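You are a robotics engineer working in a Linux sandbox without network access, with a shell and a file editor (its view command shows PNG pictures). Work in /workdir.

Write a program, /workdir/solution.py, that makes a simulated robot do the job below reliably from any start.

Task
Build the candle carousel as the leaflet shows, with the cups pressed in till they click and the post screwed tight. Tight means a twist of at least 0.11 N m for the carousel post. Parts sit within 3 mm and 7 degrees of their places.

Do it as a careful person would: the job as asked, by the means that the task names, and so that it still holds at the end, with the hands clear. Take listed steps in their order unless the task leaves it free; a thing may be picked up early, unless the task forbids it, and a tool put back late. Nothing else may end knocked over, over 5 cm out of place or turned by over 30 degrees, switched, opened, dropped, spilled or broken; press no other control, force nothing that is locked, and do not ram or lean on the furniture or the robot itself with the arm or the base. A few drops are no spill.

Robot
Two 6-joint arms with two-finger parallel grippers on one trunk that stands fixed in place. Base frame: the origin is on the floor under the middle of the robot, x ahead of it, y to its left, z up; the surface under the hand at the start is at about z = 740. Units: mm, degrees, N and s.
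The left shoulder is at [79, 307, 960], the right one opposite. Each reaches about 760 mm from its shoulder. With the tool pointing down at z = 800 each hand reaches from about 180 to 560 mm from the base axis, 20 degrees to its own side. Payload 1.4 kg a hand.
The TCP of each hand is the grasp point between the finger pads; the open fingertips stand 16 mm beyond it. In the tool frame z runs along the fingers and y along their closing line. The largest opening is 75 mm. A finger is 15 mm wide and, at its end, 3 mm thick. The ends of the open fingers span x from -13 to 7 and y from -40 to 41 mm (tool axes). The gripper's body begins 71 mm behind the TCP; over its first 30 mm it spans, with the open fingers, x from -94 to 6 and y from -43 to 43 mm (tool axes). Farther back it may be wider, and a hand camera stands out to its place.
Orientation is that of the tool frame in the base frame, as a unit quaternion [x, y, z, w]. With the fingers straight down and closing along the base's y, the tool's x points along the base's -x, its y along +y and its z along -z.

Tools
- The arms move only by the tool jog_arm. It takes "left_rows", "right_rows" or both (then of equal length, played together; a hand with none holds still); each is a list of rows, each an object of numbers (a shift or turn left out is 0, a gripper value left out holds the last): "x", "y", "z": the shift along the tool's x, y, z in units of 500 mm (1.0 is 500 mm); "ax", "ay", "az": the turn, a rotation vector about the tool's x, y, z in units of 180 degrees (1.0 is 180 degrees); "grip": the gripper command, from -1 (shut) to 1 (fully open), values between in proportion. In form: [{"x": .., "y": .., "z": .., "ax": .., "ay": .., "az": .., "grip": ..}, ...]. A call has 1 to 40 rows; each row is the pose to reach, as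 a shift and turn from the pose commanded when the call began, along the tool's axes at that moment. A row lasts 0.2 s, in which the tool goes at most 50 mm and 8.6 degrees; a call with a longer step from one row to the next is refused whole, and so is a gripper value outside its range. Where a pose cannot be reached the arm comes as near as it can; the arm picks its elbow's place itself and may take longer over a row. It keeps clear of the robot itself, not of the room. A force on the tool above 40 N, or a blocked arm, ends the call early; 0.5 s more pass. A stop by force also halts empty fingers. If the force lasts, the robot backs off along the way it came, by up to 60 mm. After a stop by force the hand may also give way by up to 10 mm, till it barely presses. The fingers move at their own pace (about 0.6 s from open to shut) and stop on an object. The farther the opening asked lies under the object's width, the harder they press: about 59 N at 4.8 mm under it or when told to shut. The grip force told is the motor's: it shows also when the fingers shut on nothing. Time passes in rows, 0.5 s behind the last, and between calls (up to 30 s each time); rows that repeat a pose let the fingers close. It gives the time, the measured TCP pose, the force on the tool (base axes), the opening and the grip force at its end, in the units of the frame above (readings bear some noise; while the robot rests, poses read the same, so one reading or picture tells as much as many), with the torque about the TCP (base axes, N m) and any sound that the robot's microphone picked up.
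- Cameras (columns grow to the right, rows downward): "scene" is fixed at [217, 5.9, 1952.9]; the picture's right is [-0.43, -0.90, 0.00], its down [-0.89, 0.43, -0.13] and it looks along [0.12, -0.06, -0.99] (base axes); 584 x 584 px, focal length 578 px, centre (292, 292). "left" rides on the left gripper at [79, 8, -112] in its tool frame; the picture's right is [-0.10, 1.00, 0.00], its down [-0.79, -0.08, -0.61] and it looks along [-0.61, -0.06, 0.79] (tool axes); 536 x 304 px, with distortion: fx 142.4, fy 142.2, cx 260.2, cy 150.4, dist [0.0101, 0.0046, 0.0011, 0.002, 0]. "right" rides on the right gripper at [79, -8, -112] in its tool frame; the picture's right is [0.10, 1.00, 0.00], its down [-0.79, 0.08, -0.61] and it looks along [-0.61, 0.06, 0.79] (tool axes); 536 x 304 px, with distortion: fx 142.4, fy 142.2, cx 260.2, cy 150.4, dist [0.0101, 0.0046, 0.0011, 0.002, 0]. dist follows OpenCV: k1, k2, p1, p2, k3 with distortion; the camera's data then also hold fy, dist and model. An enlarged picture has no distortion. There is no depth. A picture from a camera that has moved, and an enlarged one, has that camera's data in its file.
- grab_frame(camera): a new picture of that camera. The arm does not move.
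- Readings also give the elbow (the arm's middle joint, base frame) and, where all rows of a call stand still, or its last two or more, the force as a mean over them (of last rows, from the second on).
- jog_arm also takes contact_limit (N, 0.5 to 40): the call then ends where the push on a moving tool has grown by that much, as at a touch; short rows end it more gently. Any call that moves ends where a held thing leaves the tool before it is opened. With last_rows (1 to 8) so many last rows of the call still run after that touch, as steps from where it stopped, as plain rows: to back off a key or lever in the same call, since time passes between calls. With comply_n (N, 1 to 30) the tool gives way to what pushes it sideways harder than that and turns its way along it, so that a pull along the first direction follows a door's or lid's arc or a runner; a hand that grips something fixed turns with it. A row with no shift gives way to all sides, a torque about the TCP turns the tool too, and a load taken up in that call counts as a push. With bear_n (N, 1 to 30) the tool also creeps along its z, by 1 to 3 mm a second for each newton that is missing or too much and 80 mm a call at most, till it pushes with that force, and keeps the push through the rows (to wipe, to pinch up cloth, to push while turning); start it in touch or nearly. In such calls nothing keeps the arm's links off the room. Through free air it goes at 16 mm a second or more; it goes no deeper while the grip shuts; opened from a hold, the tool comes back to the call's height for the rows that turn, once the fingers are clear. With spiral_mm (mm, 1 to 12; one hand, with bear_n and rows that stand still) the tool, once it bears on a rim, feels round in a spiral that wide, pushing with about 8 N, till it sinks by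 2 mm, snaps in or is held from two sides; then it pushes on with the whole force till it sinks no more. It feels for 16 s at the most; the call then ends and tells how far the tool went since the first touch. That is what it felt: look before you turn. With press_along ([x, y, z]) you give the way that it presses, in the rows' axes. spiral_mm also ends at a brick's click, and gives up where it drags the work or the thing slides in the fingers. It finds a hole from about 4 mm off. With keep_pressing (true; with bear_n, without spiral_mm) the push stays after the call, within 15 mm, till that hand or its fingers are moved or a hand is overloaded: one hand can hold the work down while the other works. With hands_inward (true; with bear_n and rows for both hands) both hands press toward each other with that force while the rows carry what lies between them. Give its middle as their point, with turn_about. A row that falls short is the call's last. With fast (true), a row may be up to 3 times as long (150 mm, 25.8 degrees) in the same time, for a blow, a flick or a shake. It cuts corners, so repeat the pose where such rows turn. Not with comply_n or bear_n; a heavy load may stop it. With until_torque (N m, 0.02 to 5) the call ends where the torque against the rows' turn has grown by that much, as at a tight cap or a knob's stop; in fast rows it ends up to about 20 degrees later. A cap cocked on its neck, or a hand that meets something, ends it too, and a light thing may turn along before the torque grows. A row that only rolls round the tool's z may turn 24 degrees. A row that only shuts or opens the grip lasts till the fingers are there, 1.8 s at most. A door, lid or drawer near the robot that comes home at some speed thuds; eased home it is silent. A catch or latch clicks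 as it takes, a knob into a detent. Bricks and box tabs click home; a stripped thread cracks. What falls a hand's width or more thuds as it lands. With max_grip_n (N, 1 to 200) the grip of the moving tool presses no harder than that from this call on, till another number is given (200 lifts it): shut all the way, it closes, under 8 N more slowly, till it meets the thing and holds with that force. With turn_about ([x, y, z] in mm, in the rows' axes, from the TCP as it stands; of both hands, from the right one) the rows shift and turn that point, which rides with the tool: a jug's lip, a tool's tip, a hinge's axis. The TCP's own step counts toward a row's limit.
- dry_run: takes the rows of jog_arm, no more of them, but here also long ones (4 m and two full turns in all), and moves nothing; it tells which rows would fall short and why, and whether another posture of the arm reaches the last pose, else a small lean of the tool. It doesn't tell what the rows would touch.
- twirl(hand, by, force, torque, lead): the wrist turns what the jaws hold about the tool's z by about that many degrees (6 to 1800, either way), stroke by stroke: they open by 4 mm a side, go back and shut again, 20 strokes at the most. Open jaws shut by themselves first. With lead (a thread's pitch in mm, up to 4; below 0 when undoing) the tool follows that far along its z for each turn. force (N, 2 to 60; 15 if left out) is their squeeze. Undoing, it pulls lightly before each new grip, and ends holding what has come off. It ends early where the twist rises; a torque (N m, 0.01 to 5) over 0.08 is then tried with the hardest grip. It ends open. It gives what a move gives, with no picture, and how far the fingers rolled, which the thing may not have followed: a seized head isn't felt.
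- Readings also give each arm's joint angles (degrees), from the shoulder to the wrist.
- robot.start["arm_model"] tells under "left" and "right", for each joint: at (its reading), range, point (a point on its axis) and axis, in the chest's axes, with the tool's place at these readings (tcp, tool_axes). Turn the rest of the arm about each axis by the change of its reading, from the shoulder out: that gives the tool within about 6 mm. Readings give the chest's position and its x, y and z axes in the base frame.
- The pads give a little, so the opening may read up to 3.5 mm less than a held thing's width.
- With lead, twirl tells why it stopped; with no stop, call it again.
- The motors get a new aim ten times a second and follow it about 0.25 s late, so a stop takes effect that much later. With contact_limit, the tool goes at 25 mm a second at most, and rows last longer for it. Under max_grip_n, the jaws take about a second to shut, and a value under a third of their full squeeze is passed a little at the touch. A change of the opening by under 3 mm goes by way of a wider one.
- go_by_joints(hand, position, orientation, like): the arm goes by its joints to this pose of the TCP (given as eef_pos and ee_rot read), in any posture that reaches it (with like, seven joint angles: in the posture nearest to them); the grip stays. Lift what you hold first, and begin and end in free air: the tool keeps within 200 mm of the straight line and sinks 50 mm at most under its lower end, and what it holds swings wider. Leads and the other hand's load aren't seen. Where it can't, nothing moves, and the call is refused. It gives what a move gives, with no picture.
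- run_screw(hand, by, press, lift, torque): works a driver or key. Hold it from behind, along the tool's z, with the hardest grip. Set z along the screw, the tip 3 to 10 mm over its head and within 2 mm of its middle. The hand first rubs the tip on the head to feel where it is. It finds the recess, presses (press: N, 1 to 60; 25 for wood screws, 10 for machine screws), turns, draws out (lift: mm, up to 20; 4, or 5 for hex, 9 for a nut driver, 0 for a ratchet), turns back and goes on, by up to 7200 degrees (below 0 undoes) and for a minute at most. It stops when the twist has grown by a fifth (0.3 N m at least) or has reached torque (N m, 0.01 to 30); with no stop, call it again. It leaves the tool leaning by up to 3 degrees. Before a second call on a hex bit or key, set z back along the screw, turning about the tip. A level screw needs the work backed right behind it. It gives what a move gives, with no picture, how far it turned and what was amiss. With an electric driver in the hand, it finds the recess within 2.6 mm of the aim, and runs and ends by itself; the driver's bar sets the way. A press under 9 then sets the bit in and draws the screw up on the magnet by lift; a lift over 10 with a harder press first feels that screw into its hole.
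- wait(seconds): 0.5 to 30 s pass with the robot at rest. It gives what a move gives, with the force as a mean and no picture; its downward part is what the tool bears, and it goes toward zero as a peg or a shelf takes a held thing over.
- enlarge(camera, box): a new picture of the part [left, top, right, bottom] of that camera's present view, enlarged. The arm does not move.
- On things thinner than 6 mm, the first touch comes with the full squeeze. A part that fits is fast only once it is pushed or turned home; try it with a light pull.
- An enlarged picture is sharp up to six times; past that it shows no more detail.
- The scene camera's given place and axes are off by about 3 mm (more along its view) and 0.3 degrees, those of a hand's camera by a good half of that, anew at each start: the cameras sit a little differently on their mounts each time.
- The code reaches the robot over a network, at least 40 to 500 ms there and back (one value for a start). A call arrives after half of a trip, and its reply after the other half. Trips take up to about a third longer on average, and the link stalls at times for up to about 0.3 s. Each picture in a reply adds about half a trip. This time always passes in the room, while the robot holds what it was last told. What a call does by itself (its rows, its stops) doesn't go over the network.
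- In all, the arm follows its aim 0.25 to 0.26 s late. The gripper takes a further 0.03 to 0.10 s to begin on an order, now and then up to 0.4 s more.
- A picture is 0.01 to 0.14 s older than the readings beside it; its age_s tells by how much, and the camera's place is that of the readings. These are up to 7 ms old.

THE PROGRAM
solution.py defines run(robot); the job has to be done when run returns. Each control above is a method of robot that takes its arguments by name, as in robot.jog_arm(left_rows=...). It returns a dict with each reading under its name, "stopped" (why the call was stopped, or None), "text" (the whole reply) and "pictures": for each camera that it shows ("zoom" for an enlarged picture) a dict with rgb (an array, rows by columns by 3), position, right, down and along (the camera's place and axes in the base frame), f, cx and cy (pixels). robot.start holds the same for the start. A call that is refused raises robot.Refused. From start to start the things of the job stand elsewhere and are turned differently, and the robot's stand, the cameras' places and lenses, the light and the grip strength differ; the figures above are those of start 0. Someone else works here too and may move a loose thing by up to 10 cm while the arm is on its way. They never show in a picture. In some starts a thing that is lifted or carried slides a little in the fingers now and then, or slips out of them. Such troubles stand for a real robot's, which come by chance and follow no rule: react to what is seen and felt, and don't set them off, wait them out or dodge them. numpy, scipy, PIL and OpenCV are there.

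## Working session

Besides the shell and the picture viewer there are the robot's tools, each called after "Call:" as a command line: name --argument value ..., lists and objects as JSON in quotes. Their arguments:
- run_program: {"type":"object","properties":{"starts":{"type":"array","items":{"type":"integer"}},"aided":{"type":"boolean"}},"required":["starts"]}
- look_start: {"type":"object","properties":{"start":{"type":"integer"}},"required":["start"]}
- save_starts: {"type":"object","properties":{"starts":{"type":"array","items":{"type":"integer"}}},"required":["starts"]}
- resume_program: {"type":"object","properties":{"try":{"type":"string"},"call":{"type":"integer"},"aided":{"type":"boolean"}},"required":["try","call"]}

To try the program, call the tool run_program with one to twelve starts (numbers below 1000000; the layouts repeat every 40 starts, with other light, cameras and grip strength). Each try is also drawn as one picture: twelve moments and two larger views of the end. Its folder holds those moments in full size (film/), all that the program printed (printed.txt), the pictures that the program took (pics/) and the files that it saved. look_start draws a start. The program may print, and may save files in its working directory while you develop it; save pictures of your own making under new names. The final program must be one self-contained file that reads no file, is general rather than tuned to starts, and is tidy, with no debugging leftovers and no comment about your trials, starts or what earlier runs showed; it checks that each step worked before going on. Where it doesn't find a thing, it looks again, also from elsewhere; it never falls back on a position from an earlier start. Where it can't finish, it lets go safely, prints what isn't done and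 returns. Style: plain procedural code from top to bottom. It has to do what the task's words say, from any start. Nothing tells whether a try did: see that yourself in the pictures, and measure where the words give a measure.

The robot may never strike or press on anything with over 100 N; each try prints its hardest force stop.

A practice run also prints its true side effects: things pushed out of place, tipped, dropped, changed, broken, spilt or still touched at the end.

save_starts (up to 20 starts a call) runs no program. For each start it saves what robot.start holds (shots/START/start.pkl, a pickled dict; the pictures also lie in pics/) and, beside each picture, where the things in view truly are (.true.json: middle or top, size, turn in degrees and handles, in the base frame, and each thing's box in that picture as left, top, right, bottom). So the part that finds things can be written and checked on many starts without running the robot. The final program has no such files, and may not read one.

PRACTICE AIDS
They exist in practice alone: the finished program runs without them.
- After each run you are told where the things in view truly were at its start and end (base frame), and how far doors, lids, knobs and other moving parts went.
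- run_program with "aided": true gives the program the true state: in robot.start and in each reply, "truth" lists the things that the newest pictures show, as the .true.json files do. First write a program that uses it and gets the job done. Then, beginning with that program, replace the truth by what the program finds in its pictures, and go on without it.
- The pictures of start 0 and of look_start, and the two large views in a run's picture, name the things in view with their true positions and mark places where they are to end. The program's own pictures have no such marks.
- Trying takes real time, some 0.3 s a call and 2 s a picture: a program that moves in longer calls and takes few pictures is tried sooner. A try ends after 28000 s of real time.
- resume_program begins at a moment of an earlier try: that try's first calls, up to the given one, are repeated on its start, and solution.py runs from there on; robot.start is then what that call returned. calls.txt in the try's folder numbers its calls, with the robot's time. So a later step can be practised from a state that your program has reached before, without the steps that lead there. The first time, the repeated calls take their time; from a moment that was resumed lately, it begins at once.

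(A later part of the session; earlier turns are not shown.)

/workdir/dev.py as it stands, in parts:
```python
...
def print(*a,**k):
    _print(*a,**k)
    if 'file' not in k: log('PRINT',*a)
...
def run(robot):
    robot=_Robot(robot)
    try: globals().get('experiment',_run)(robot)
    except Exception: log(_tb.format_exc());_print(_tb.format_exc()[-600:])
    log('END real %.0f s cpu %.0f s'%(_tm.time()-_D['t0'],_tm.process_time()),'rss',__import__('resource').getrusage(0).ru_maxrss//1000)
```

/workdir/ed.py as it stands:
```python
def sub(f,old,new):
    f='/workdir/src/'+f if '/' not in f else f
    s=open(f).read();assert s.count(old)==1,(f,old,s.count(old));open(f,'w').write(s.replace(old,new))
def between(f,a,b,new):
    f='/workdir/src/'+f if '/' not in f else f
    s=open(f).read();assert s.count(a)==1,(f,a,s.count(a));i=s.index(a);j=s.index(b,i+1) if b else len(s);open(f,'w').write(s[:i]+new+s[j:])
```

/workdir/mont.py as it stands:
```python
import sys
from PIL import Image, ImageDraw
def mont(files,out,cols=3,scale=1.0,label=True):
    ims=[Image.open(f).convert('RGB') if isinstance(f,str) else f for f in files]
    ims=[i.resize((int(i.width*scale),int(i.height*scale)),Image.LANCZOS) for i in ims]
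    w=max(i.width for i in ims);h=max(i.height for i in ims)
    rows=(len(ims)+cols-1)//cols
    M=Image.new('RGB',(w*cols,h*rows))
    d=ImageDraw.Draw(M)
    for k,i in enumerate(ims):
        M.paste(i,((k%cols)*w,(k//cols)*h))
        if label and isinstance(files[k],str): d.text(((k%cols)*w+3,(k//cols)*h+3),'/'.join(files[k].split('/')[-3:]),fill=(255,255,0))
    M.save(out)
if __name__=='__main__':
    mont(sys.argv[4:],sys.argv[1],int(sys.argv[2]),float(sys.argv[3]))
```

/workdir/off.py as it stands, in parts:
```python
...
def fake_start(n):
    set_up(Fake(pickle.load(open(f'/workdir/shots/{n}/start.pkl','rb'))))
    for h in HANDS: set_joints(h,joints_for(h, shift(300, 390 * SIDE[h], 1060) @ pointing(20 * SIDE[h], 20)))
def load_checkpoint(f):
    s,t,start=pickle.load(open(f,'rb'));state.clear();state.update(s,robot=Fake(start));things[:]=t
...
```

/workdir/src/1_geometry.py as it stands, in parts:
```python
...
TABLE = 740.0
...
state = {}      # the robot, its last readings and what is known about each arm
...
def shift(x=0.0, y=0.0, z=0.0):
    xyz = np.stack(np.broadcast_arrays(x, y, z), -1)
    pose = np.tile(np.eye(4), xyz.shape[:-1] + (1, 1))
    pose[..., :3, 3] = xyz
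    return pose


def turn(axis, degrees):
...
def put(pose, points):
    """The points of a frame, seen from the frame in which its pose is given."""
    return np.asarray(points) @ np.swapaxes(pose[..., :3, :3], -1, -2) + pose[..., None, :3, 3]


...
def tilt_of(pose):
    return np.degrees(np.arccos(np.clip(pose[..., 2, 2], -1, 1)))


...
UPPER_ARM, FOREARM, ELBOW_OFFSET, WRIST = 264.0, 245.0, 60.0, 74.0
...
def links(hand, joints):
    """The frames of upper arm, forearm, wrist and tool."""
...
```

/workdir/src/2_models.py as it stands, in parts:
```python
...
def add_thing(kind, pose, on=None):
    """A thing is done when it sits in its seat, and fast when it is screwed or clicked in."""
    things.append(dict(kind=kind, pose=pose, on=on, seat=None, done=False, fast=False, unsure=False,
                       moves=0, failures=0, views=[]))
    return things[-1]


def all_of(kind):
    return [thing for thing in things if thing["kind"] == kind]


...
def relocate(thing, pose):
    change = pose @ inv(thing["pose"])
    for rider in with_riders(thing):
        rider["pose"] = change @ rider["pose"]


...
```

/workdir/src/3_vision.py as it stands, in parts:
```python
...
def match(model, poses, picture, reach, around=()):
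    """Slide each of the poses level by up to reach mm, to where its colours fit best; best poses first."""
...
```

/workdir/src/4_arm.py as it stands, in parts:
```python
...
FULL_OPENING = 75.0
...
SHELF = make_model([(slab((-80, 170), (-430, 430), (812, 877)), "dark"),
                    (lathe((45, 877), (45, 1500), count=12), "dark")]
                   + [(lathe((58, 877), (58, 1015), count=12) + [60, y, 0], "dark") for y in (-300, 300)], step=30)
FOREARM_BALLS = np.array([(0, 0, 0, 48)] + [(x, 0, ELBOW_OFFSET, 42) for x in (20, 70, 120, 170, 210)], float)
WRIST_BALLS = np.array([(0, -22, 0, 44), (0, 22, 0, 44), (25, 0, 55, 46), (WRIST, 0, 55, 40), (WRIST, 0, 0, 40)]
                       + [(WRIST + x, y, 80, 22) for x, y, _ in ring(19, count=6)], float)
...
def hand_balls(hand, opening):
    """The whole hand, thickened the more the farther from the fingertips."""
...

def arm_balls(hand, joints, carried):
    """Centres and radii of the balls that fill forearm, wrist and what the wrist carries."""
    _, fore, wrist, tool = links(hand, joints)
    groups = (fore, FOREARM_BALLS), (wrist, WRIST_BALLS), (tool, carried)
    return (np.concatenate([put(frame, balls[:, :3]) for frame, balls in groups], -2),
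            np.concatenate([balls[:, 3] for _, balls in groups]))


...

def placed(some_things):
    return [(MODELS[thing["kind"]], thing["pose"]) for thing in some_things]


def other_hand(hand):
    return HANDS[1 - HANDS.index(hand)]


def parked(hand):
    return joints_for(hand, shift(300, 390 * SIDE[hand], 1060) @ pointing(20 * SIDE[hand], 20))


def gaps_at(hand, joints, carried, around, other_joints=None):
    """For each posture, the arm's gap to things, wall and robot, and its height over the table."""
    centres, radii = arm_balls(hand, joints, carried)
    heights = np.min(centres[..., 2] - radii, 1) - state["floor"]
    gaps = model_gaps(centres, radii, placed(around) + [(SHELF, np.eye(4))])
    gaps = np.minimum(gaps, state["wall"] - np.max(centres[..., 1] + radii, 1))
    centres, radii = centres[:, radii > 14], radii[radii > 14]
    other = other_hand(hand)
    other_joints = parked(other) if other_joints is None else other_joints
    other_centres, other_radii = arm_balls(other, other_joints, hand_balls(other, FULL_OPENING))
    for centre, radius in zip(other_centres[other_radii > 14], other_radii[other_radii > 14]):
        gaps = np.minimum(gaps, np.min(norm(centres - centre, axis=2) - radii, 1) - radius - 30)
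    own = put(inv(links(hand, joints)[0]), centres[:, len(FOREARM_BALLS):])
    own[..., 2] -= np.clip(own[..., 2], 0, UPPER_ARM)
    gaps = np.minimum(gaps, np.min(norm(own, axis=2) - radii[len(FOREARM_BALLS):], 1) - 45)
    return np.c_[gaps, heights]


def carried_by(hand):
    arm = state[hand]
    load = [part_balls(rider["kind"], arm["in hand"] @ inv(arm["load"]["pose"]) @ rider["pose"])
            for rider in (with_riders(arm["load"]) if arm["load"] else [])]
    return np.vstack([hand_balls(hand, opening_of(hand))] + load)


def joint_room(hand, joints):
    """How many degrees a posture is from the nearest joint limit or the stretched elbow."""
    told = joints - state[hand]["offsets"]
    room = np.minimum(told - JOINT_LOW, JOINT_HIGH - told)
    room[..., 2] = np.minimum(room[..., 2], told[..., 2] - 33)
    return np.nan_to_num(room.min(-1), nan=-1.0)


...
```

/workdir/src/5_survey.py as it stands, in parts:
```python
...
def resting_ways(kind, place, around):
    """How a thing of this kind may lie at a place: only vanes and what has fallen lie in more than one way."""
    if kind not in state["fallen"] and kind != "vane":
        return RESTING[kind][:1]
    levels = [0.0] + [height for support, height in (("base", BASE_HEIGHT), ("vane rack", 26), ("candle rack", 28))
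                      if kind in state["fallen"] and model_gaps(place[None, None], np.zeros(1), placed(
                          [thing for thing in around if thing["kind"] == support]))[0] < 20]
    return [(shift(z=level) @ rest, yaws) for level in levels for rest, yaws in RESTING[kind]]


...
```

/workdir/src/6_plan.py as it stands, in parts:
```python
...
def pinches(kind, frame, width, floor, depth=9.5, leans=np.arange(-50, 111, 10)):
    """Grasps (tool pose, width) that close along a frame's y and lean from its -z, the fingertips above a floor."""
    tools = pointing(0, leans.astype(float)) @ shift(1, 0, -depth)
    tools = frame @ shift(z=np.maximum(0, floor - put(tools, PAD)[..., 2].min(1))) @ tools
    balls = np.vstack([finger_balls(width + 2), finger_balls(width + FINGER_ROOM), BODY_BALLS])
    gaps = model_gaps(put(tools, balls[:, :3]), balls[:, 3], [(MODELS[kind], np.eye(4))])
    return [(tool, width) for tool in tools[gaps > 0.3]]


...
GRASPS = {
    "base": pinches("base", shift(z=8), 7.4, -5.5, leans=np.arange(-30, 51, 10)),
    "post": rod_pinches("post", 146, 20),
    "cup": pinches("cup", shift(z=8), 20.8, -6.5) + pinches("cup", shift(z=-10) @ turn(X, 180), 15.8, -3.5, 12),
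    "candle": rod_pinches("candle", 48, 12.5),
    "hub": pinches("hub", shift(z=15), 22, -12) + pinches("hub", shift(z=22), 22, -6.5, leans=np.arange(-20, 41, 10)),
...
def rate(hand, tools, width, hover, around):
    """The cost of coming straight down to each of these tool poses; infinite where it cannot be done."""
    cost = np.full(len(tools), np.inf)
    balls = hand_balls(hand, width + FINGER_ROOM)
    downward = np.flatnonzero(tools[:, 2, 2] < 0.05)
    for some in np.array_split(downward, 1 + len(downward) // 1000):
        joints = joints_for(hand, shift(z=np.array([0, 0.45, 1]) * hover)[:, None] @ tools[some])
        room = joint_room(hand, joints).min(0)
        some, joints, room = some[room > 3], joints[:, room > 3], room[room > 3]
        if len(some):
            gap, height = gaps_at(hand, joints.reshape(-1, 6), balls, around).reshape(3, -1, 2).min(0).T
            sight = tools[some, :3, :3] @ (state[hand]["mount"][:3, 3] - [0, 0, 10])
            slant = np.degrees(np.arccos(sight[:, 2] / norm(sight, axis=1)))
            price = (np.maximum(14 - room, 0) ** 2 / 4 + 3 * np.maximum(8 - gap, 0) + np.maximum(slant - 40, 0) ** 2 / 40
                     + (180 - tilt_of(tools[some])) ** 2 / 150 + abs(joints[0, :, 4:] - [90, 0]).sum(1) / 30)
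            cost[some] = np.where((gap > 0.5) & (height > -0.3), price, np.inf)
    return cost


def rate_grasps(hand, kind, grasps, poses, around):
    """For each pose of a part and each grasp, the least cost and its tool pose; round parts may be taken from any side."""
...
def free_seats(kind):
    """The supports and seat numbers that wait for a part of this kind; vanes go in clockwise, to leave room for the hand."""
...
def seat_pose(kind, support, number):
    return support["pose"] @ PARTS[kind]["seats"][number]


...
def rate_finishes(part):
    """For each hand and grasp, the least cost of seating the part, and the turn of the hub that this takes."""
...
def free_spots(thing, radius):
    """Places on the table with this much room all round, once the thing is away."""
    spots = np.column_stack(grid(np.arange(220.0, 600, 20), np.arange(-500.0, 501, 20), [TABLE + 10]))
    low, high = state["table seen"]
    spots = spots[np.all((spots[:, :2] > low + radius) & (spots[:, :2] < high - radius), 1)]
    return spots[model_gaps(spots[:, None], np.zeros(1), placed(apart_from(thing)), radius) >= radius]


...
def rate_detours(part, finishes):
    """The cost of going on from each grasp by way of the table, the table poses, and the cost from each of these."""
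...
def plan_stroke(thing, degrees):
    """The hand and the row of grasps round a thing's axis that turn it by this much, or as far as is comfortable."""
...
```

View /tmp/m.png

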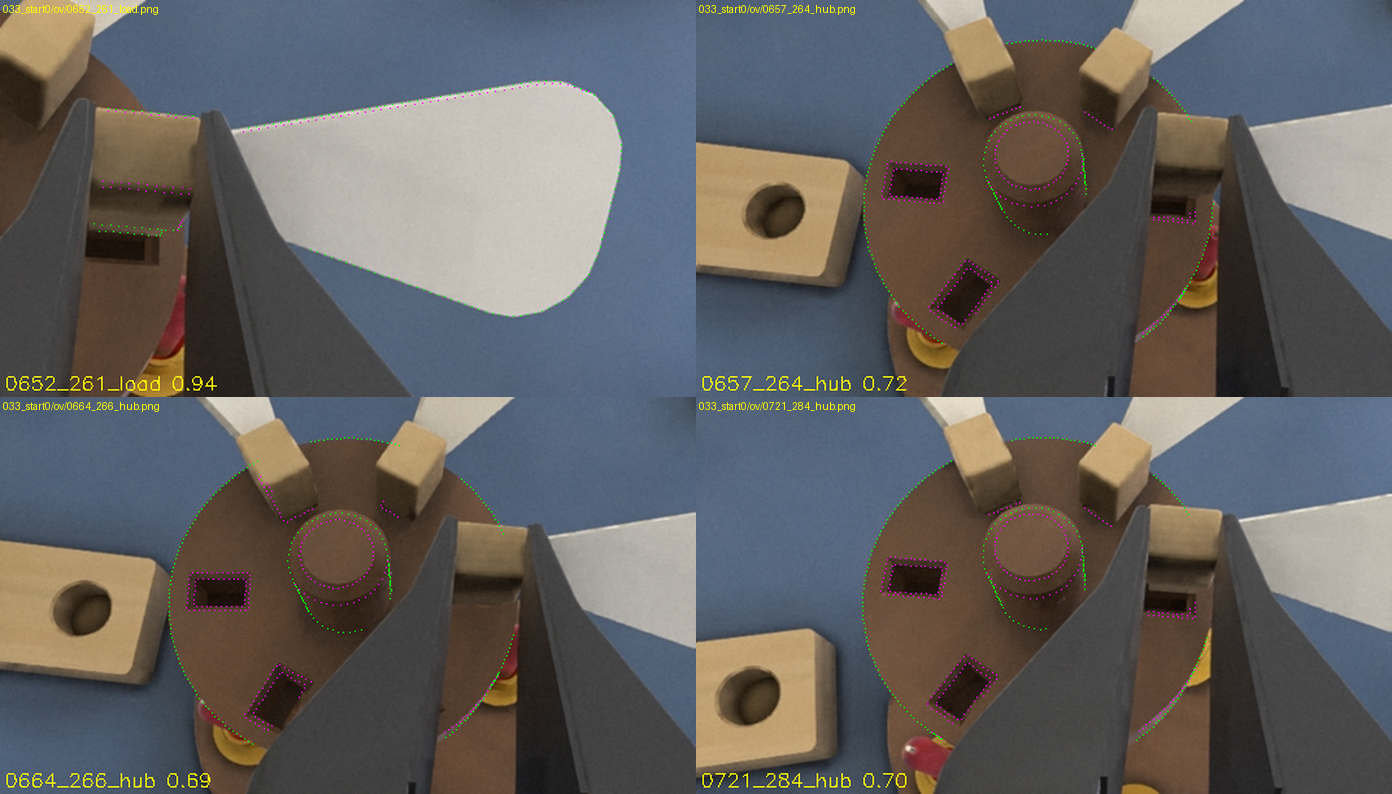

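```bash
cd /workdir; python - <<'E'
import re,glob,numpy as np,collections
S=collections.defaultdict(list)
for f in glob.glob('runs/033_start*/dev.txt'):
    surv=True
    for l in open(f):
        if 'CHECKPOINT survey' in l: surv=False
        m=re.match(r'\[(\d+)\] (see|load|recognise) (\w+( rack)?) .*?q ([\d.]+)',l)
        if m: S[m[2]+('S' if surv and m[2]=='recognise' else ''),m[3]].append(float(m[5]))
for k,v in sorted(S.items()):
    print(k,len(v),np.histogram(v,[0,.3,.4,.5,.55,.6,.65,.7,.75,.8,.9,1.01])[0])
print('bins .3,.4,.5,.55,.6,.65,.7,.75,.8,.9')
E
cat > /tmp/prof.py <<'E'
exec(open('/workdir/off.py').read())
import cProfile,pstats
load_checkpoint('/workdir/runs/033_start9/cp697.pkl')
part=[v for v in all_of('vane') if not v['done']][0]
def f():
    t=time.time();fin=rate_finishes(part)[0];print(time.time()-t);rate_detours(part,fin);print(time.time()-t)
cProfile.run('f()','/tmp/p.out');pstats.Stats('/tmp/p.out').sort_stats('tottime').print_stats(8)
print(len(hand_balls('left',28)))
E
python /tmp/prof.py | grep -v "^$" | cut -c1-140
```

```text
('load', 'base') 22 [ 0  0  0  0  0  0  0  0  0  6 16]
('load', 'candle') 73 [ 0  0  0  0  0  0  0  0  0  3 70]
('load', 'cup') 84 [ 0  0  0  0  0  1 12 22 28 16  5]
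('load', 'hub') 28 [ 0  0  0  0  0  0  0  0  0 26  2]
('load', 'post') 27 [ 0  0  0  0  0  0  0  0  0  0 27]
('load', 'vane') 116 [  0   0   0   0   0   0   0   0   0   6 110]
('recognise', 'base') 12 [0 0 0 0 1 1 1 0 0 9 0]
('recognise', 'candle rack') 4 [0 1 1 0 0 0 0 0 1 1 0]
('recognise', 'cup') 38 [ 0  0  0  1  0  0  0  2  3 27  5]
('recognise', 'hub') 13 [2 0 0 0 0 0 1 0 1 3 6]
('recognise', 'post') 10 [1 0 0 0 0 0 0 0 0 2 7]
('recognise', 'vane') 78 [ 9  3  1  1  4  2  0  0  0  1 57]
('recogniseS', 'base') 126 [ 4  0  0  0  0  0  2  1  4 59 56]
('recogniseS', 'cup') 62 [ 0  0  0  0  0  0  0  0  8 51  3]
('recogniseS', 'full rack') 78 [30 14  6  4  2  1  3  1  1  4 12]
('recogniseS', 'hub') 25 [ 0  0  0  0  0  0  0  1  3 17  4]
('recogniseS', 'vane') 129 [36  9  4  5  1  2  3  1  1 15 52]
('recogniseS', 'vane rack') 33 [ 3  2  2  1  0  0  0  0  2 10 13]
('see', 'base') 339 [  1   0   0   3   0   2   2   2   3 140 186]
('see', 'candle') 108 [  0   0   0   0   0   1   0   0   0   2 105]
('see', 'cup') 232 [ 5  3  3  0  0  1 18 88 61 44  9]
('see', 'hub') 251 [ 1  0  0  0  2 10 12 48 72 94 12]
('see', 'post') 183 [  5   0   0   0   0   0   0   0   1  18 159]
('see', 'vane') 124 [  0   0   0   0   0   0   0   0   0   5 119]
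bins .3,.4,.5,.55,.6,.65,.7,.75,.8,.9
1.637312412261963
12.14824390411377
Wed Dec 23 22:14:50 2026    /tmp/p.out
         1197765 function calls (1197715 primitive calls) in 12.148 seconds
   Ordered by: internal time
   List reduced from 199 to 8 due to restriction <8>
   ncalls  tottime  percall  cumtime  percall filename:lineno(function)
    97926    6.780    0.000    6.780    0.000 {method 'reduce' of 'numpy.ufunc' objects}
      180    1.654    0.009    5.181    0.029 /workdir/src/4_arm.py:173(model_gaps)
      179    1.521    0.008   11.828    0.066 /workdir/src/4_arm.py:203(gaps_at)
    12486    0.243    0.000    0.270    0.000 /workdir/src/1_geometry.py:52(put)
    16342    0.240    0.000    0.240    0.000 {method 'nonzero' of 'numpy.ndarray' objects}
     8649    0.091    0.000    0.091    0.000 {built-in method builtins.abs}
214
```

```bash
cd /workdir; python - <<'E'
import re,glob,numpy as np
for f in sorted(glob.glob('runs/03[0-3]_start*/dev.txt')):
    first=True;o=[]
    for l in open(f):
        if re.match(r'\[\d+\] (plan|carry)',l): first=True
        m=re.match(r'\[(\d+)\] load (\w+) .*change \[(.*)\] w (.*)',l)
        if m:
            c=np.array(m[3].split(),float)
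            if np.linalg.norm(c[:3])>(3.5 if first else 1.8) or np.linalg.norm(c[3:])>(5 if first else 3): o.append(f"{m[1]}{m[2]}{'*' if first else ''}{c.round().astype(int).tolist()}".replace(' ',''))
            first=False
    print(f[5:16],' '.join(o))
E
grep -h -i -E "thud|heard" runs/033_start*/dev.txt | sed -E 's/.*heard/heard/' | sort | uniq -c
```

```text
030_start8/ 
031_start1/ 100base[0,0,6,0,0,0] 122post*[3,0,-4,0,0,0]
031_start17 
031_start3/ 436candle[-2,0,3,0,1,0] 526candle[1,0,-2,0,0,0]
031_start8/ 
032_start3/ 
033_start0/ 323cup[0,0,2,0,0,0] 495candle[2,0,0,0,-3,0]
033_start1/ 
033_start17 440candle[1,0,-2,0,-1,0] 473candle[1,0,-2,0,-1,0] 502candle[2,0,-2,0,-1,0] 785vane*[0,0,1,2,8,-2] 976vane*[2,0,-4,0,5,-2]
033_start2/ 437candle*[-4,0,5,0,-1,0] 477candle[2,0,0,1,-3,0]
033_start3/ 467candle*[-4,0,5,0,0,0] 476candle[-2,0,3,0,1,0] 506candle*[-5,0,3,0,0,0]
033_start5/ 
033_start8/ 559candle[2,0,-4,0,-1,0]
033_start9/ 408cup*[-3,0,3,-1,0,-1]
     24 heard: snap
```

```bash
cd /workdir; cp -r src old/src_033; python - <<'E'
from ed import *
between('4_arm.py','def arm_balls(','def placed(','''def centres_of(frames, balls):
    """Where the balls' centres lie with each of the frames; the array runs over frames, axes and balls."""
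    return (frames[..., :3, :].reshape(-1, 4) @ np.c_[balls[:, :3], np.ones(len(balls))].T).reshape(-1, 3, len(balls))


def arm_balls(hand, joints, carried):
    """Centres and radii of the balls that fill forearm, wrist and what the wrist carries."""
    _, fore, wrist, tool = links(hand, joints)
    groups = (fore, FOREARM_BALLS), (wrist, WRIST_BALLS), (tool, carried)
    return np.concatenate([centres_of(*group) for group in groups], 2), np.concatenate([balls[:, 3] for _, balls in groups])


def model_gaps(centres, radii, obstacles, far=25.0):
    """For each set of balls, its gap to the nearest of the obstacles (model, pose), as far as this matters."""
    gaps = np.full(len(centres), float(far))
    lows, highs = centres - (radii + far), centres + (radii + far)
    set_low, set_high, ball_low, ball_high = lows.min(2), highs.max(2), lows.min(0).T, highs.max(0).T
    for model, pose in obstacles:
        for (corners, _), planes in zip(model["solids"], model["planes"]):
            corners = put(pose, corners)
            low, high = corners.min(0), corners.max(0)
            balls = np.flatnonzero(np.all((ball_high > low) & (ball_low < high), 1))
            if len(balls):
                sets = np.flatnonzero(np.all((set_high > low) & (set_low < high), 1))
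                near = abs(centres[sets][:, :, balls] - (low + high)[:, None] / 2) - (high - low)[:, None] / 2
                row, ball = np.nonzero(near.max(1) < radii[balls] + far)
                row, ball, planes = sets[row], balls[ball], planes @ inv(pose)
                np.minimum.at(gaps, row, np.max(planes[:, :3] @ centres[row, :, ball].T + planes[:, 3:], 0) - radii[ball])
    return gaps


''')
between('4_arm.py','def gaps_at(','def carried_by(','''def gaps_at(hand, joints, carried, around, other_joints=None, far=25.0):
    """For each posture, the arm's gap to things, wall and robot, and its height over the table."""
    centres, radii = arm_balls(hand, joints, carried)
    heights = np.min(centres[:, Z] - radii, 1) - state["floor"]
    gaps = model_gaps(centres, radii, placed(around) + [(SHELF, np.eye(4))], far)
    gaps = np.minimum(gaps, state["wall"] - np.max(centres[:, Y] + radii, 1))
    centres, radii = centres[:, :, radii > 14], radii[radii > 14]
    other = other_hand(hand)
    other_joints = parked(other) if other_joints is None else other_joints
    other_centres, other_radii = arm_balls(other, other_joints, hand_balls(other, FULL_OPENING))
    low, high = (centres - radii).min(2), (centres + radii).max(2)
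    for centre, radius in zip(other_centres[0].T[other_radii > 14], other_radii[other_radii > 14] + 30):
        sets = np.flatnonzero(np.maximum(low - centre, centre - high).max(1) < radius + far)
        gaps[sets] = np.minimum(gaps[sets], np.min(norm(centres[sets] - centre[:, None], axis=1) - radii, 1) - radius)
    upper = links(hand, joints)[0]
    own = centres[:, :, len(FOREARM_BALLS):] - upper[:, :3, 3:]
    own -= upper[:, :3, 2:3] * np.clip(np.sum(own * upper[:, :3, 2:3], 1, keepdims=True), 0, UPPER_ARM)
    gaps = np.minimum(gaps, np.min(norm(own, axis=1) - radii[len(FOREARM_BALLS):], 1) - 45)
    return np.c_[gaps, heights]


''')
sub('4_arm.py',"told[..., 2] - 33)","0.55 * (told[..., 2] - 27))")
sub('5_survey.py',"model_gaps(place[None, None],","model_gaps(place[None, :, None],")
sub('6_plan.py',"model_gaps(put(tools, balls[:, :3]), balls","model_gaps(centres_of(tools, balls), balls")
sub('6_plan.py',"model_gaps(spots[:, None],","model_gaps(spots[..., None],")
sub('6_plan.py',"balls, around).reshape(3","balls, around, far=8).reshape(3")
E
python /tmp/prof.py | grep -v "^$" | cut -c1-140; python - <<'E'
exec(open('/workdir/off.py').read())
load_checkpoint('/workdir/runs/033_start9/cp697.pkl')
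hub=all_of('hub')[0]
for k in (1,3,5,52,54):
  for room in (12,7):
    g,w=GRASPS['vane'][k];s=free_seats('vane')[0];t=(seat_pose('vane',*s)@g)[None];b=hand_balls('right',w+room)
    c=centres_of(t,b)
    print(k,room,[ (th['kind'],round(model_gaps(c,b[:,3],placed([th]))[0],1)) for th in things if model_gaps(c,b[:,3],placed([th]))[0]<10])
E
```

```text
0.9582555294036865
5.035619497299194
Wed Dec 23 22:16:38 2026    /tmp/p.out
         1300488 function calls (1300438 primitive calls) in 5.036 seconds
   Ordered by: internal time
   List reduced from 200 to 8 due to restriction <8>
   ncalls  tottime  percall  cumtime  percall filename:lineno(function)
    77880    2.353    0.000    2.353    0.000 {method 'reduce' of 'numpy.ufunc' objects}
      180    1.108    0.006    3.503    0.019 /workdir/src/4_arm.py:177(model_gaps)
      179    0.329    0.002    4.734    0.026 /workdir/src/4_arm.py:208(gaps_at)
    27955    0.110    0.000    0.110    0.000 {method 'nonzero' of 'numpy.ndarray' objects}
      373    0.057    0.000    0.111    0.000 /workdir/src/1_geometry.py:115(joints_for)
     4028    0.054    0.000    0.093    0.000 /workdir/src/1_geometry.py:36(turn)
     8098    0.042    0.000    0.056    0.000 /workdir/src/1_geometry.py:52(put)
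214
1 12 [('hub', np.float64(2.1))]
1 7 [('hub', np.float64(4.3))]
3 12 [('hub', np.float64(2.4))]
3 7 [('hub', np.float64(4.5))]
5 12 [('hub', np.float64(2.3))]
5 7 [('hub', np.float64(4.8))]
52 12 [('hub', np.float64(2.5))]
52 7 [('hub', np.float64(2.6))]
54 12 [('hub', np.float64(2.6))]
54 7 [('hub', np.float64(4.9))]
```

```bash
cd /workdir; awk -F'[][]' '$2>=1170 && $2<=1260' runs/033_start17/dev.txt | grep -vE "TEXT" | tr -s ' ' | cut -c1-140 | grep -vE "see vane" | head -40; grep -h "sits hub\|sits candle" runs/033_start*/dev.txt | tr -s ' ' | sed -E 's/^\[[0-9]+\] sits //' | awk '{printf "%s | ", $0} NR%3==0{print ""}' | head -24
```

```text
[1170] see hub q 0.75 at [538.6 163.8 939.5] [44.4 -0.1 0.1] d [-0. 0. 0.] rot 0.3
[1171] sits vane q 0.99 [0.45 2.34 0.43] tilt 4.1
[1172] see hub q 0.76 at [538.6 163.8 939.6] [44.6 -0.1 0.1] d [0. 0. 0.] rot 0.2
[1173] sits vane q 1.00 [0.39 2.24 1.2 ] tilt 4.5
[1174] see hub q 0.74 at [538.6 163.8 939.5] [44.5 -0.1 0.1] d [ 0. -0. -0.] rot 0.1
[1175] sits vane q 0.96 [0.49 1.67 0.65] tilt 3.7
[1176] see hub q 0.74 at [538.6 163.7 939.6] [44.3 -0.1 0.1] d [-0. -0.1 0.1] rot 0.1
[1177] sits vane q 0.98 [0.12 1.77 0.95] tilt 4.4
[1178] see base q 0.53 at [538.5 163.8 759.5] [67.4 -0. 0. ] d [-0.5 0.6 0.9] rot 0.1
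[1180] see base q 0.50 at [538.4 163.9 759.3] [67.4 -0. -0. ] d [-0.6 0.8 0.7] rot 0.0
[1182] see base q 0.00 at [538.9 163.2 758.6] [67.5 0. 0. ] d [0. 0. 0.] rot 0.0
[1184] see base q 0.51 at [537.3 164.7 758.6] [67.6 0. 0. ] d [-1.7 1.5 -0. ] rot 0.1
[1185] see cup q 0.78 at [559.1 221.4 765.6] [7.1 0. 0. ] d [-3.7 0.8 1. ] rot 0.1
[1186] see candle q 0.96 at [557.2 220.1 767.6] [-127.8 -0. -0.4] d [-1.9 -1.4 0. ] rot 0.4
[1186] sits candle q 0.96 [-2.1 -1.11 0. ] tilt 0.4
[1187] see cup q 0.00 at [511.4 106.5 765.5] [-7.3 0. 0. ] d [0. 0. 0.] rot 0.1
[1189] see cup q 0.89 at [513.8 103.5 766.8] [-7.5 -0. -0. ] d [ 2.4 -3.1 1.3] rot 0.2
[1190] see candle q 0.94 at [513.1 103.8 768.4] [-172.2 -0.3 0.3] d [-0.7 0.3 -0.4] rot 0.4
[1190] sits candle q 0.94 [-0.7 0.2 -0.38] tilt 0.4
[1191] see cup q 0.90 at [593.5 138.3 766.7] [142.8 0. 0. ] d [-1.5 1.3 -0.2] rot 0.1
[1192] see candle q 0.92 at [593.3 138.1 768.7] [-172.3 -0.1 0.8] d [-0.2 -0.3 0. ] rot 0.7
[1192] sits candle q 0.92 [-0.01 0.36 0. ] tilt 0.7
[1193] see cup q 0.69 at [478.9 183.7 766.9] [-172.2 -0. 0. ] d [ 0.2 -2.4 0.3] rot 0.1
[1194] see candle q 0.99 at [477.5 183.5 769.2] [-22.2 0.5 -0.7] d [-1.4 -0.2 0.2] rot 0.8
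[1194] sits candle q 0.99 [ 1.38 -0.01 0.21] tilt 0.8
[1196] recognise hub pic 1196 [539. 164. 945.] q 0.66 (array([539.4, 166. , 944.5]), array([44., -0., 0.])) t3857
[1198] recognise vane pic 1198 [476. 181. 942.] q 0.98 (array([473.6, 175.9, 943.5]), array([168., 4., -0.])) t3861
[1200] recognise vane pic 1200 [601. 146. 942.] q 0.23 (array([637.1, 155.8, 945.4]), array([-154., 9., -7.])) t3864
[1202] recognise vane pic 1202 [601. 146. 942.] q 0.37 (array([599.3, 125.9, 939.4]), array([-144., 10., 3.])) t3868
[1204] recognise vane pic 1204 [601. 146. 942.] q 0.00 t3873
[1206] recognise vane pic 1206 [601. 146. 942.] q 0.29 (array([544.9, 52.4, 943. ]), array([-127., 5., -3.])) t3883
[1225] recognise vane pic 1212 [186. 406. 755.] q 0.35 (array([146. , 447. , 752.1]), array([-3., -4., 82.])) t3943
[1225] recognise vane pic 1221 [ 192. -299. 755.] q 0.11 (array([ 145.9, -281.9, 753.4]), array([-38., 8., 145.])) t3944
[1225] recognise vane pic 1219 [ 202. -261. 755.] q 0.28 (array([ 212.2, -229.1, 765.6]), array([-3., 7., 17.])) t3945
[1225] recognise vane pic 1222 [ 194. -252. 755.] q 0.15 (array([ 214.8, -276.8, 746.7]), array([-96., -3., -77.])) t3946
[1225] recognise vane pic 1209 [207. 297. 755.] q 0.23 (array([171.9, 278.9, 750.6]), array([-4., 13., 7.])) t3947
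[1225] recognise vane pic 1208 [205. 247. 755.] q 0.21 (array([171.6, 273.7, 748.7]), array([ 7., -1., -77.])) t3947
[1225] recognise vane pic 1218 [ 204. -305. 755.] q 0.38 (array([ 238.3, -327.2, 754. ]), array([-101., -7., -69.])) t3948
[1225] recognise vane pic 1211 [979. 380. 755.] q 0.60 (array([993.3, 418.9, 749.6]), array([-156., 17., 11.])) t3949
[1225] recognise vane pic 1211 [656. 184. 755.] q 0.60 (array([670. , 158.9, 753.2]), array([ 97., 11., 139.])) t3950
candle q 0.98 [-0.21 -0.25 -0.21] tilt 0.5 | candle q 0.99 [ 0.39 0.3 -0.93] tilt 0.5 | candle q 0.99 [-1.01 0.67 -0.42] tilt 0.2 | 
candle q 0.84 [ 0.26 0.61 -0.78] tilt 0.5 | hub q 0.82 [-0.66 0.02 -1.36] tilt 0.4 | candle q 0.90 [-0.9 0.17 -0.26] tilt 1.0 | 
candle q 0.96 [-0.72 0.37 -0.27] tilt 0.5 | candle q 0.98 [ 0.25 -0.18 -0.35] tilt 0.5 | candle q 0.92 [ 0.21 1.31 -0.49] tilt 0.1 | 
hub q 0.84 [-0.05 -1.2 -1.44] tilt 0.4 | candle q 0.96 [-2.1 -1.11 0. ] tilt 0.4 | candle q 0.94 [-0.7 0.2 -0.38] tilt 0.4 | 
candle q 0.92 [-0.01 0.36 0. ] tilt 0.7 | candle q 0.99 [ 1.38 -0.01 0.21] tilt 0.8 | candle q 0.99 [-0.55 0.1 -0.14] tilt 0.7 | 
candle q 0.97 [-0.17 -0. -0.26] tilt 0.3 | candle q 0.99 [-0.65 -0.19 -0.24] tilt 0.8 | candle q 0.98 [-0.98 0.2 -0.37] tilt 0.5 | 
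candle q 0.99 [ 0.27 0.2 -0.31] tilt 0.7 | candle q 0.96 [ 0.28 -0.22 -0.25] tilt 0.7 | candle q 0.97 [ 0.06 0.12 -0.35] tilt 0.3 | 
candle q 0.97 [-0.85 1.02 -0.61] tilt 0.6 | hub q 0.85 [ 1.31 -1.03 -0.73] tilt 0.4 | hub q 0.74 [-1.12 0.27 -0.9 ] tilt 0.4 | 
candle q 1.00 [-1.5 -0.06 0.2 ] tilt 0.9 | candle q 1.00 [ 0.71 0.18 -0.18] tilt 0.6 | candle q 1.00 [ 0.65 0.7 -0.01] tilt 0.8 | 
candle q 1.00 [-0.24 -0.23 0. ] tilt 0.6 | candle q 0.96 [-0.56 0.36 -0.62] tilt 0.8 | candle q 0.94 [-0.68 -0.25 -0.31] tilt 0.4 | 
candle q 0.97 [ 0.65 -0.31 -0.76] tilt 0.6 | candle q 0.99 [-0.29 -0.3 -0.15] tilt 0.6 | hub q 0.88 [ 0.38 -0.83 -1.13] tilt 0.3 | 
candle q 0.96 [-0.84 0.22 -0.72] tilt 0.4 | candle q 0.96 [-0.93 0.04 -0.59] tilt 0.2 | candle q 0.98 [-0.4 0.4 -0.8] tilt 0.6 | 
candle q 0.99 [-0.51 -0.67 -0.09] tilt 0.7 | hub q 0.83 [ 0.23 0.55 -1.41] tilt 0.1 | hub q 0.69 [-0.62 0.44 -1.08] tilt 0.1 | 
candle q 0.97 [ 0.14 -0.69 -0.05] tilt 0.1 | candle q 0.64 [-1.41 -1.11 0. ] tilt 0.5 | candle q 1.00 [-0.21 0.91 -0.03] tilt 0.2 | 
candle q 0.99 [ 1.13 0.51 -0.02] tilt 1.1 | 
```

```bash
cd /workdir; python mont.py /tmp/m.png 3 0.9 $(ls runs/033_start17/ov/{1178,1180,1182,1200,1202,1206}_*png); for s in 5 8 17; do grep -nE "TROUBLE.*not where|recognise (base|hub).*|CHECKPOINT survey" runs/033_start$s/dev.txt | awk -F'[][]' '$2>55' | tr -s ' ' | cut -c1-125 | head -8; echo; done
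```

```text
81:[56] recognise base pic 56 [488. -28. 756.] q 0.88 (array([485.6, -26.7, 757.7]), array([52., 0., 1.])) t136
84:[59] recognise base pic 59 [488. -28. 756.] q 0.91 (array([489.2, -29.1, 757. ]), array([142., 0., 0.])) t148
87:[61] recognise base pic 61 [488. -28. 756.] q 0.89 (array([487.2, -26. , 757.7]), array([142., -0., 1.])) t158
90:[63] recognise base pic 63 [488. -28. 756.] q 0.79 (array([487.4, -28.6, 756.3]), array([52., -0., -0.])) t167
114:[63] CHECKPOINT survey t 144 real 168
115:[66] recognise hub pic 66 [ 438. -254. 762.] q 0.90 (array([ 436.5, -253.5, 761.8]), array([88., -0., 1.])) t175
123:[93] recognise base pic 93 [379. -62. 756.] q 0.81 (array([377.8, -62.9, 758.1]), array([67., -0., 1.])) t216

65:[56] recognise base pic 56 [444. -7. 756.] q 0.88 (array([443.3, -5.4, 757.5]), array([45., -0., -0.])) t138
68:[59] recognise base pic 59 [443. -7. 756.] q 0.85 (array([442.6, -7.5, 758.9]), array([135., -0., 1.])) t151
71:[61] recognise base pic 61 [444. -8. 756.] q 0.85 (array([442.1, -7.1, 758. ]), array([45., 1., -0.])) t160
74:[63] recognise base pic 63 [443. -7. 756.] q 0.86 (array([443.9, -9.1, 757. ]), array([45., 0., 0.])) t168
98:[63] CHECKPOINT survey t 162 real 169
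109:[94] recognise base pic 94 [418. 2. 756.] q 0.82 (array([417.3, 2. , 756.8]), array([45., -0., 0.])) t221
268:[441] recognise base pic 441 [277. 102. 759.] q 0.63 (array([273.3, 101.5, 758. ]), array([49., -1., 3.])) t1140
343:[577] recognise hub pic 577 [ 260. -204. 762.] q 0.93 (array([ 256.8, -202.5, 761. ]), array([103., -0., 1.])) t1387

81:[56] recognise base pic 56 [595. 55. 756.] q 0.87 (array([594.6, 56.1, 756. ]), array([52., 0., -0.])) t145
84:[59] recognise base pic 59 [595. 56. 756.] q 0.89 (array([594.8, 56.1, 758.6]), array([52., -0., -0.])) t156
87:[61] recognise base pic 61 [595. 56. 756.] q 0.87 (array([595.5, 58.1, 757.1]), array([142., 0., -0.])) t162
90:[63] recognise base pic 63 [595. 56. 756.] q 0.24 (array([752. , 184.2, 750.3]), array([47., 7., 3.])) t167
91:[65] recognise base pic 65 [595. 56. 756.] q 0.81 (array([627.6, 113.2, 751.3]), array([52., -0., 1.])) t174
115:[65] CHECKPOINT survey t 153 real 176
123:[89] recognise base pic 89 [376. 498. 756.] q 0.80 (array([373.8, 495.9, 757.2]), array([112., -1., 1.])) t215
376:[586] recognise base pic 586 [538. 163. 758.] q 0.57 (array([536.8, 162. , 755.8]), array([67., 0., 0.])) t1367
```

View /tmp/m.png

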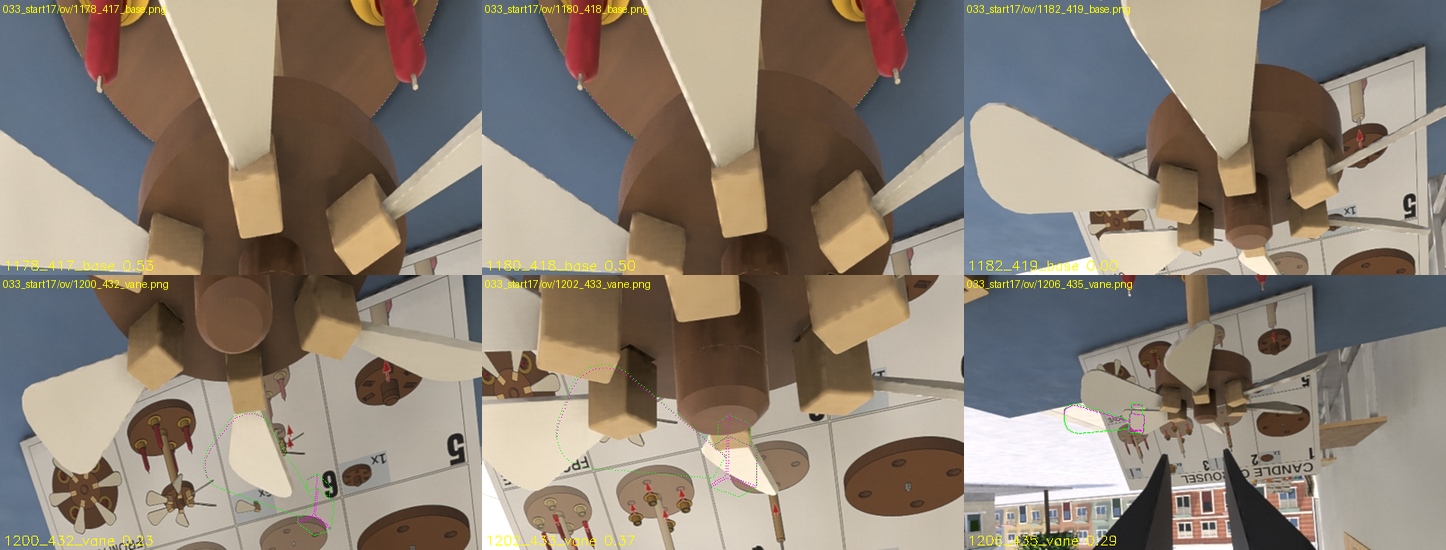

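```bash
cd /workdir; cat > /tmp/p7.py <<'E'
exec(open('/workdir/off.py').read())
fake_start(9);state['floor']=TABLE;state['wall']=700
base=add_thing('base',shift(300,0,760));base['done']=True
post=add_thing('post',base['pose'].copy(),base);post['done']=True
hub=add_thing('hub',base['pose']@shift(z=181),post);hub['done']=True
print('dist  cost 1,3,5,52,54 | hub place, hub turn')
for d in range(220,600,30):
    relocate(base,shift(60+d*np.cos(.6),-300+d*np.sin(.6),760))
    seats=hub['pose']@turn(Z,np.arange(0,360,15.))@shift(32)
    G=[GRASPS['vane'][k] for k in (1,3,5,52,54)]
    c=rate_grasps('right','vane',G,seats,[base,post])[0]
    h=rate_grasps('right','hub',GRASPS['hub'],[hub['pose']],[base,post])[0]
    print(d,c.min(0).round(),'n',(c<c.min(0)+15).sum(0),'|',h.min().round(),end=' ')
    try: r=plan_stroke(hub,60);print(r[0],len(r[1]),round(tilt_of(r[1][0])))
    except Trouble as e: print(e)
E
python /tmp/p7.py
```

```text
dist  cost 1,3,5,52,54 | hub place, hub turn
220 [ 1. 10. 34. 24. 15.] n [10 10  8  4  4] | 3.0 right 13 170
250 [ 1. 10. 33. 25. 15.] n [10 10 10  5  5] | 2.0 right 13 170
280 [ 1. 10. 33. 24. 15.] n [11 11 10  5  5] | 2.0 right 13 170
310 [ 1. 10. 33. 24. 15.] n [10 11 10  4  5] | 2.0 right 13 170
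340 [ 3. 10. 33. 25. 15.] n [ 9 11 10  4  4] | 5.0 right 13 160
370 [ 7. 10. 33. 25. 15.] n [ 8  9 10  3  4] | 7.0 right 13 160
400 [18. 10. 33. 25. 15.] n [5 9 9 3 4] | 7.0 right 13 160
430 [inf 10. 33. 25. 15.] n [0 8 9 3 3] | 7.0 right 13 160
460 [inf 10. 33. 25. 15.] n [0 6 9 3 2] | 11.0 right 13 150
490 [inf 11. 33. 25. 15.] n [0 5 8 1 2] | 16.0 right 13 150
520 [inf inf 33. 25. 15.] n [0 0 6 1 1] | 22.0 left 13 140
550 [inf inf 33. 25. 16.] n [0 0 5 1 1] | 38.0 left 12 140
580 [inf inf 49. 27. inf] n [0 0 2 1 0] | 63.0 left 11 140
```

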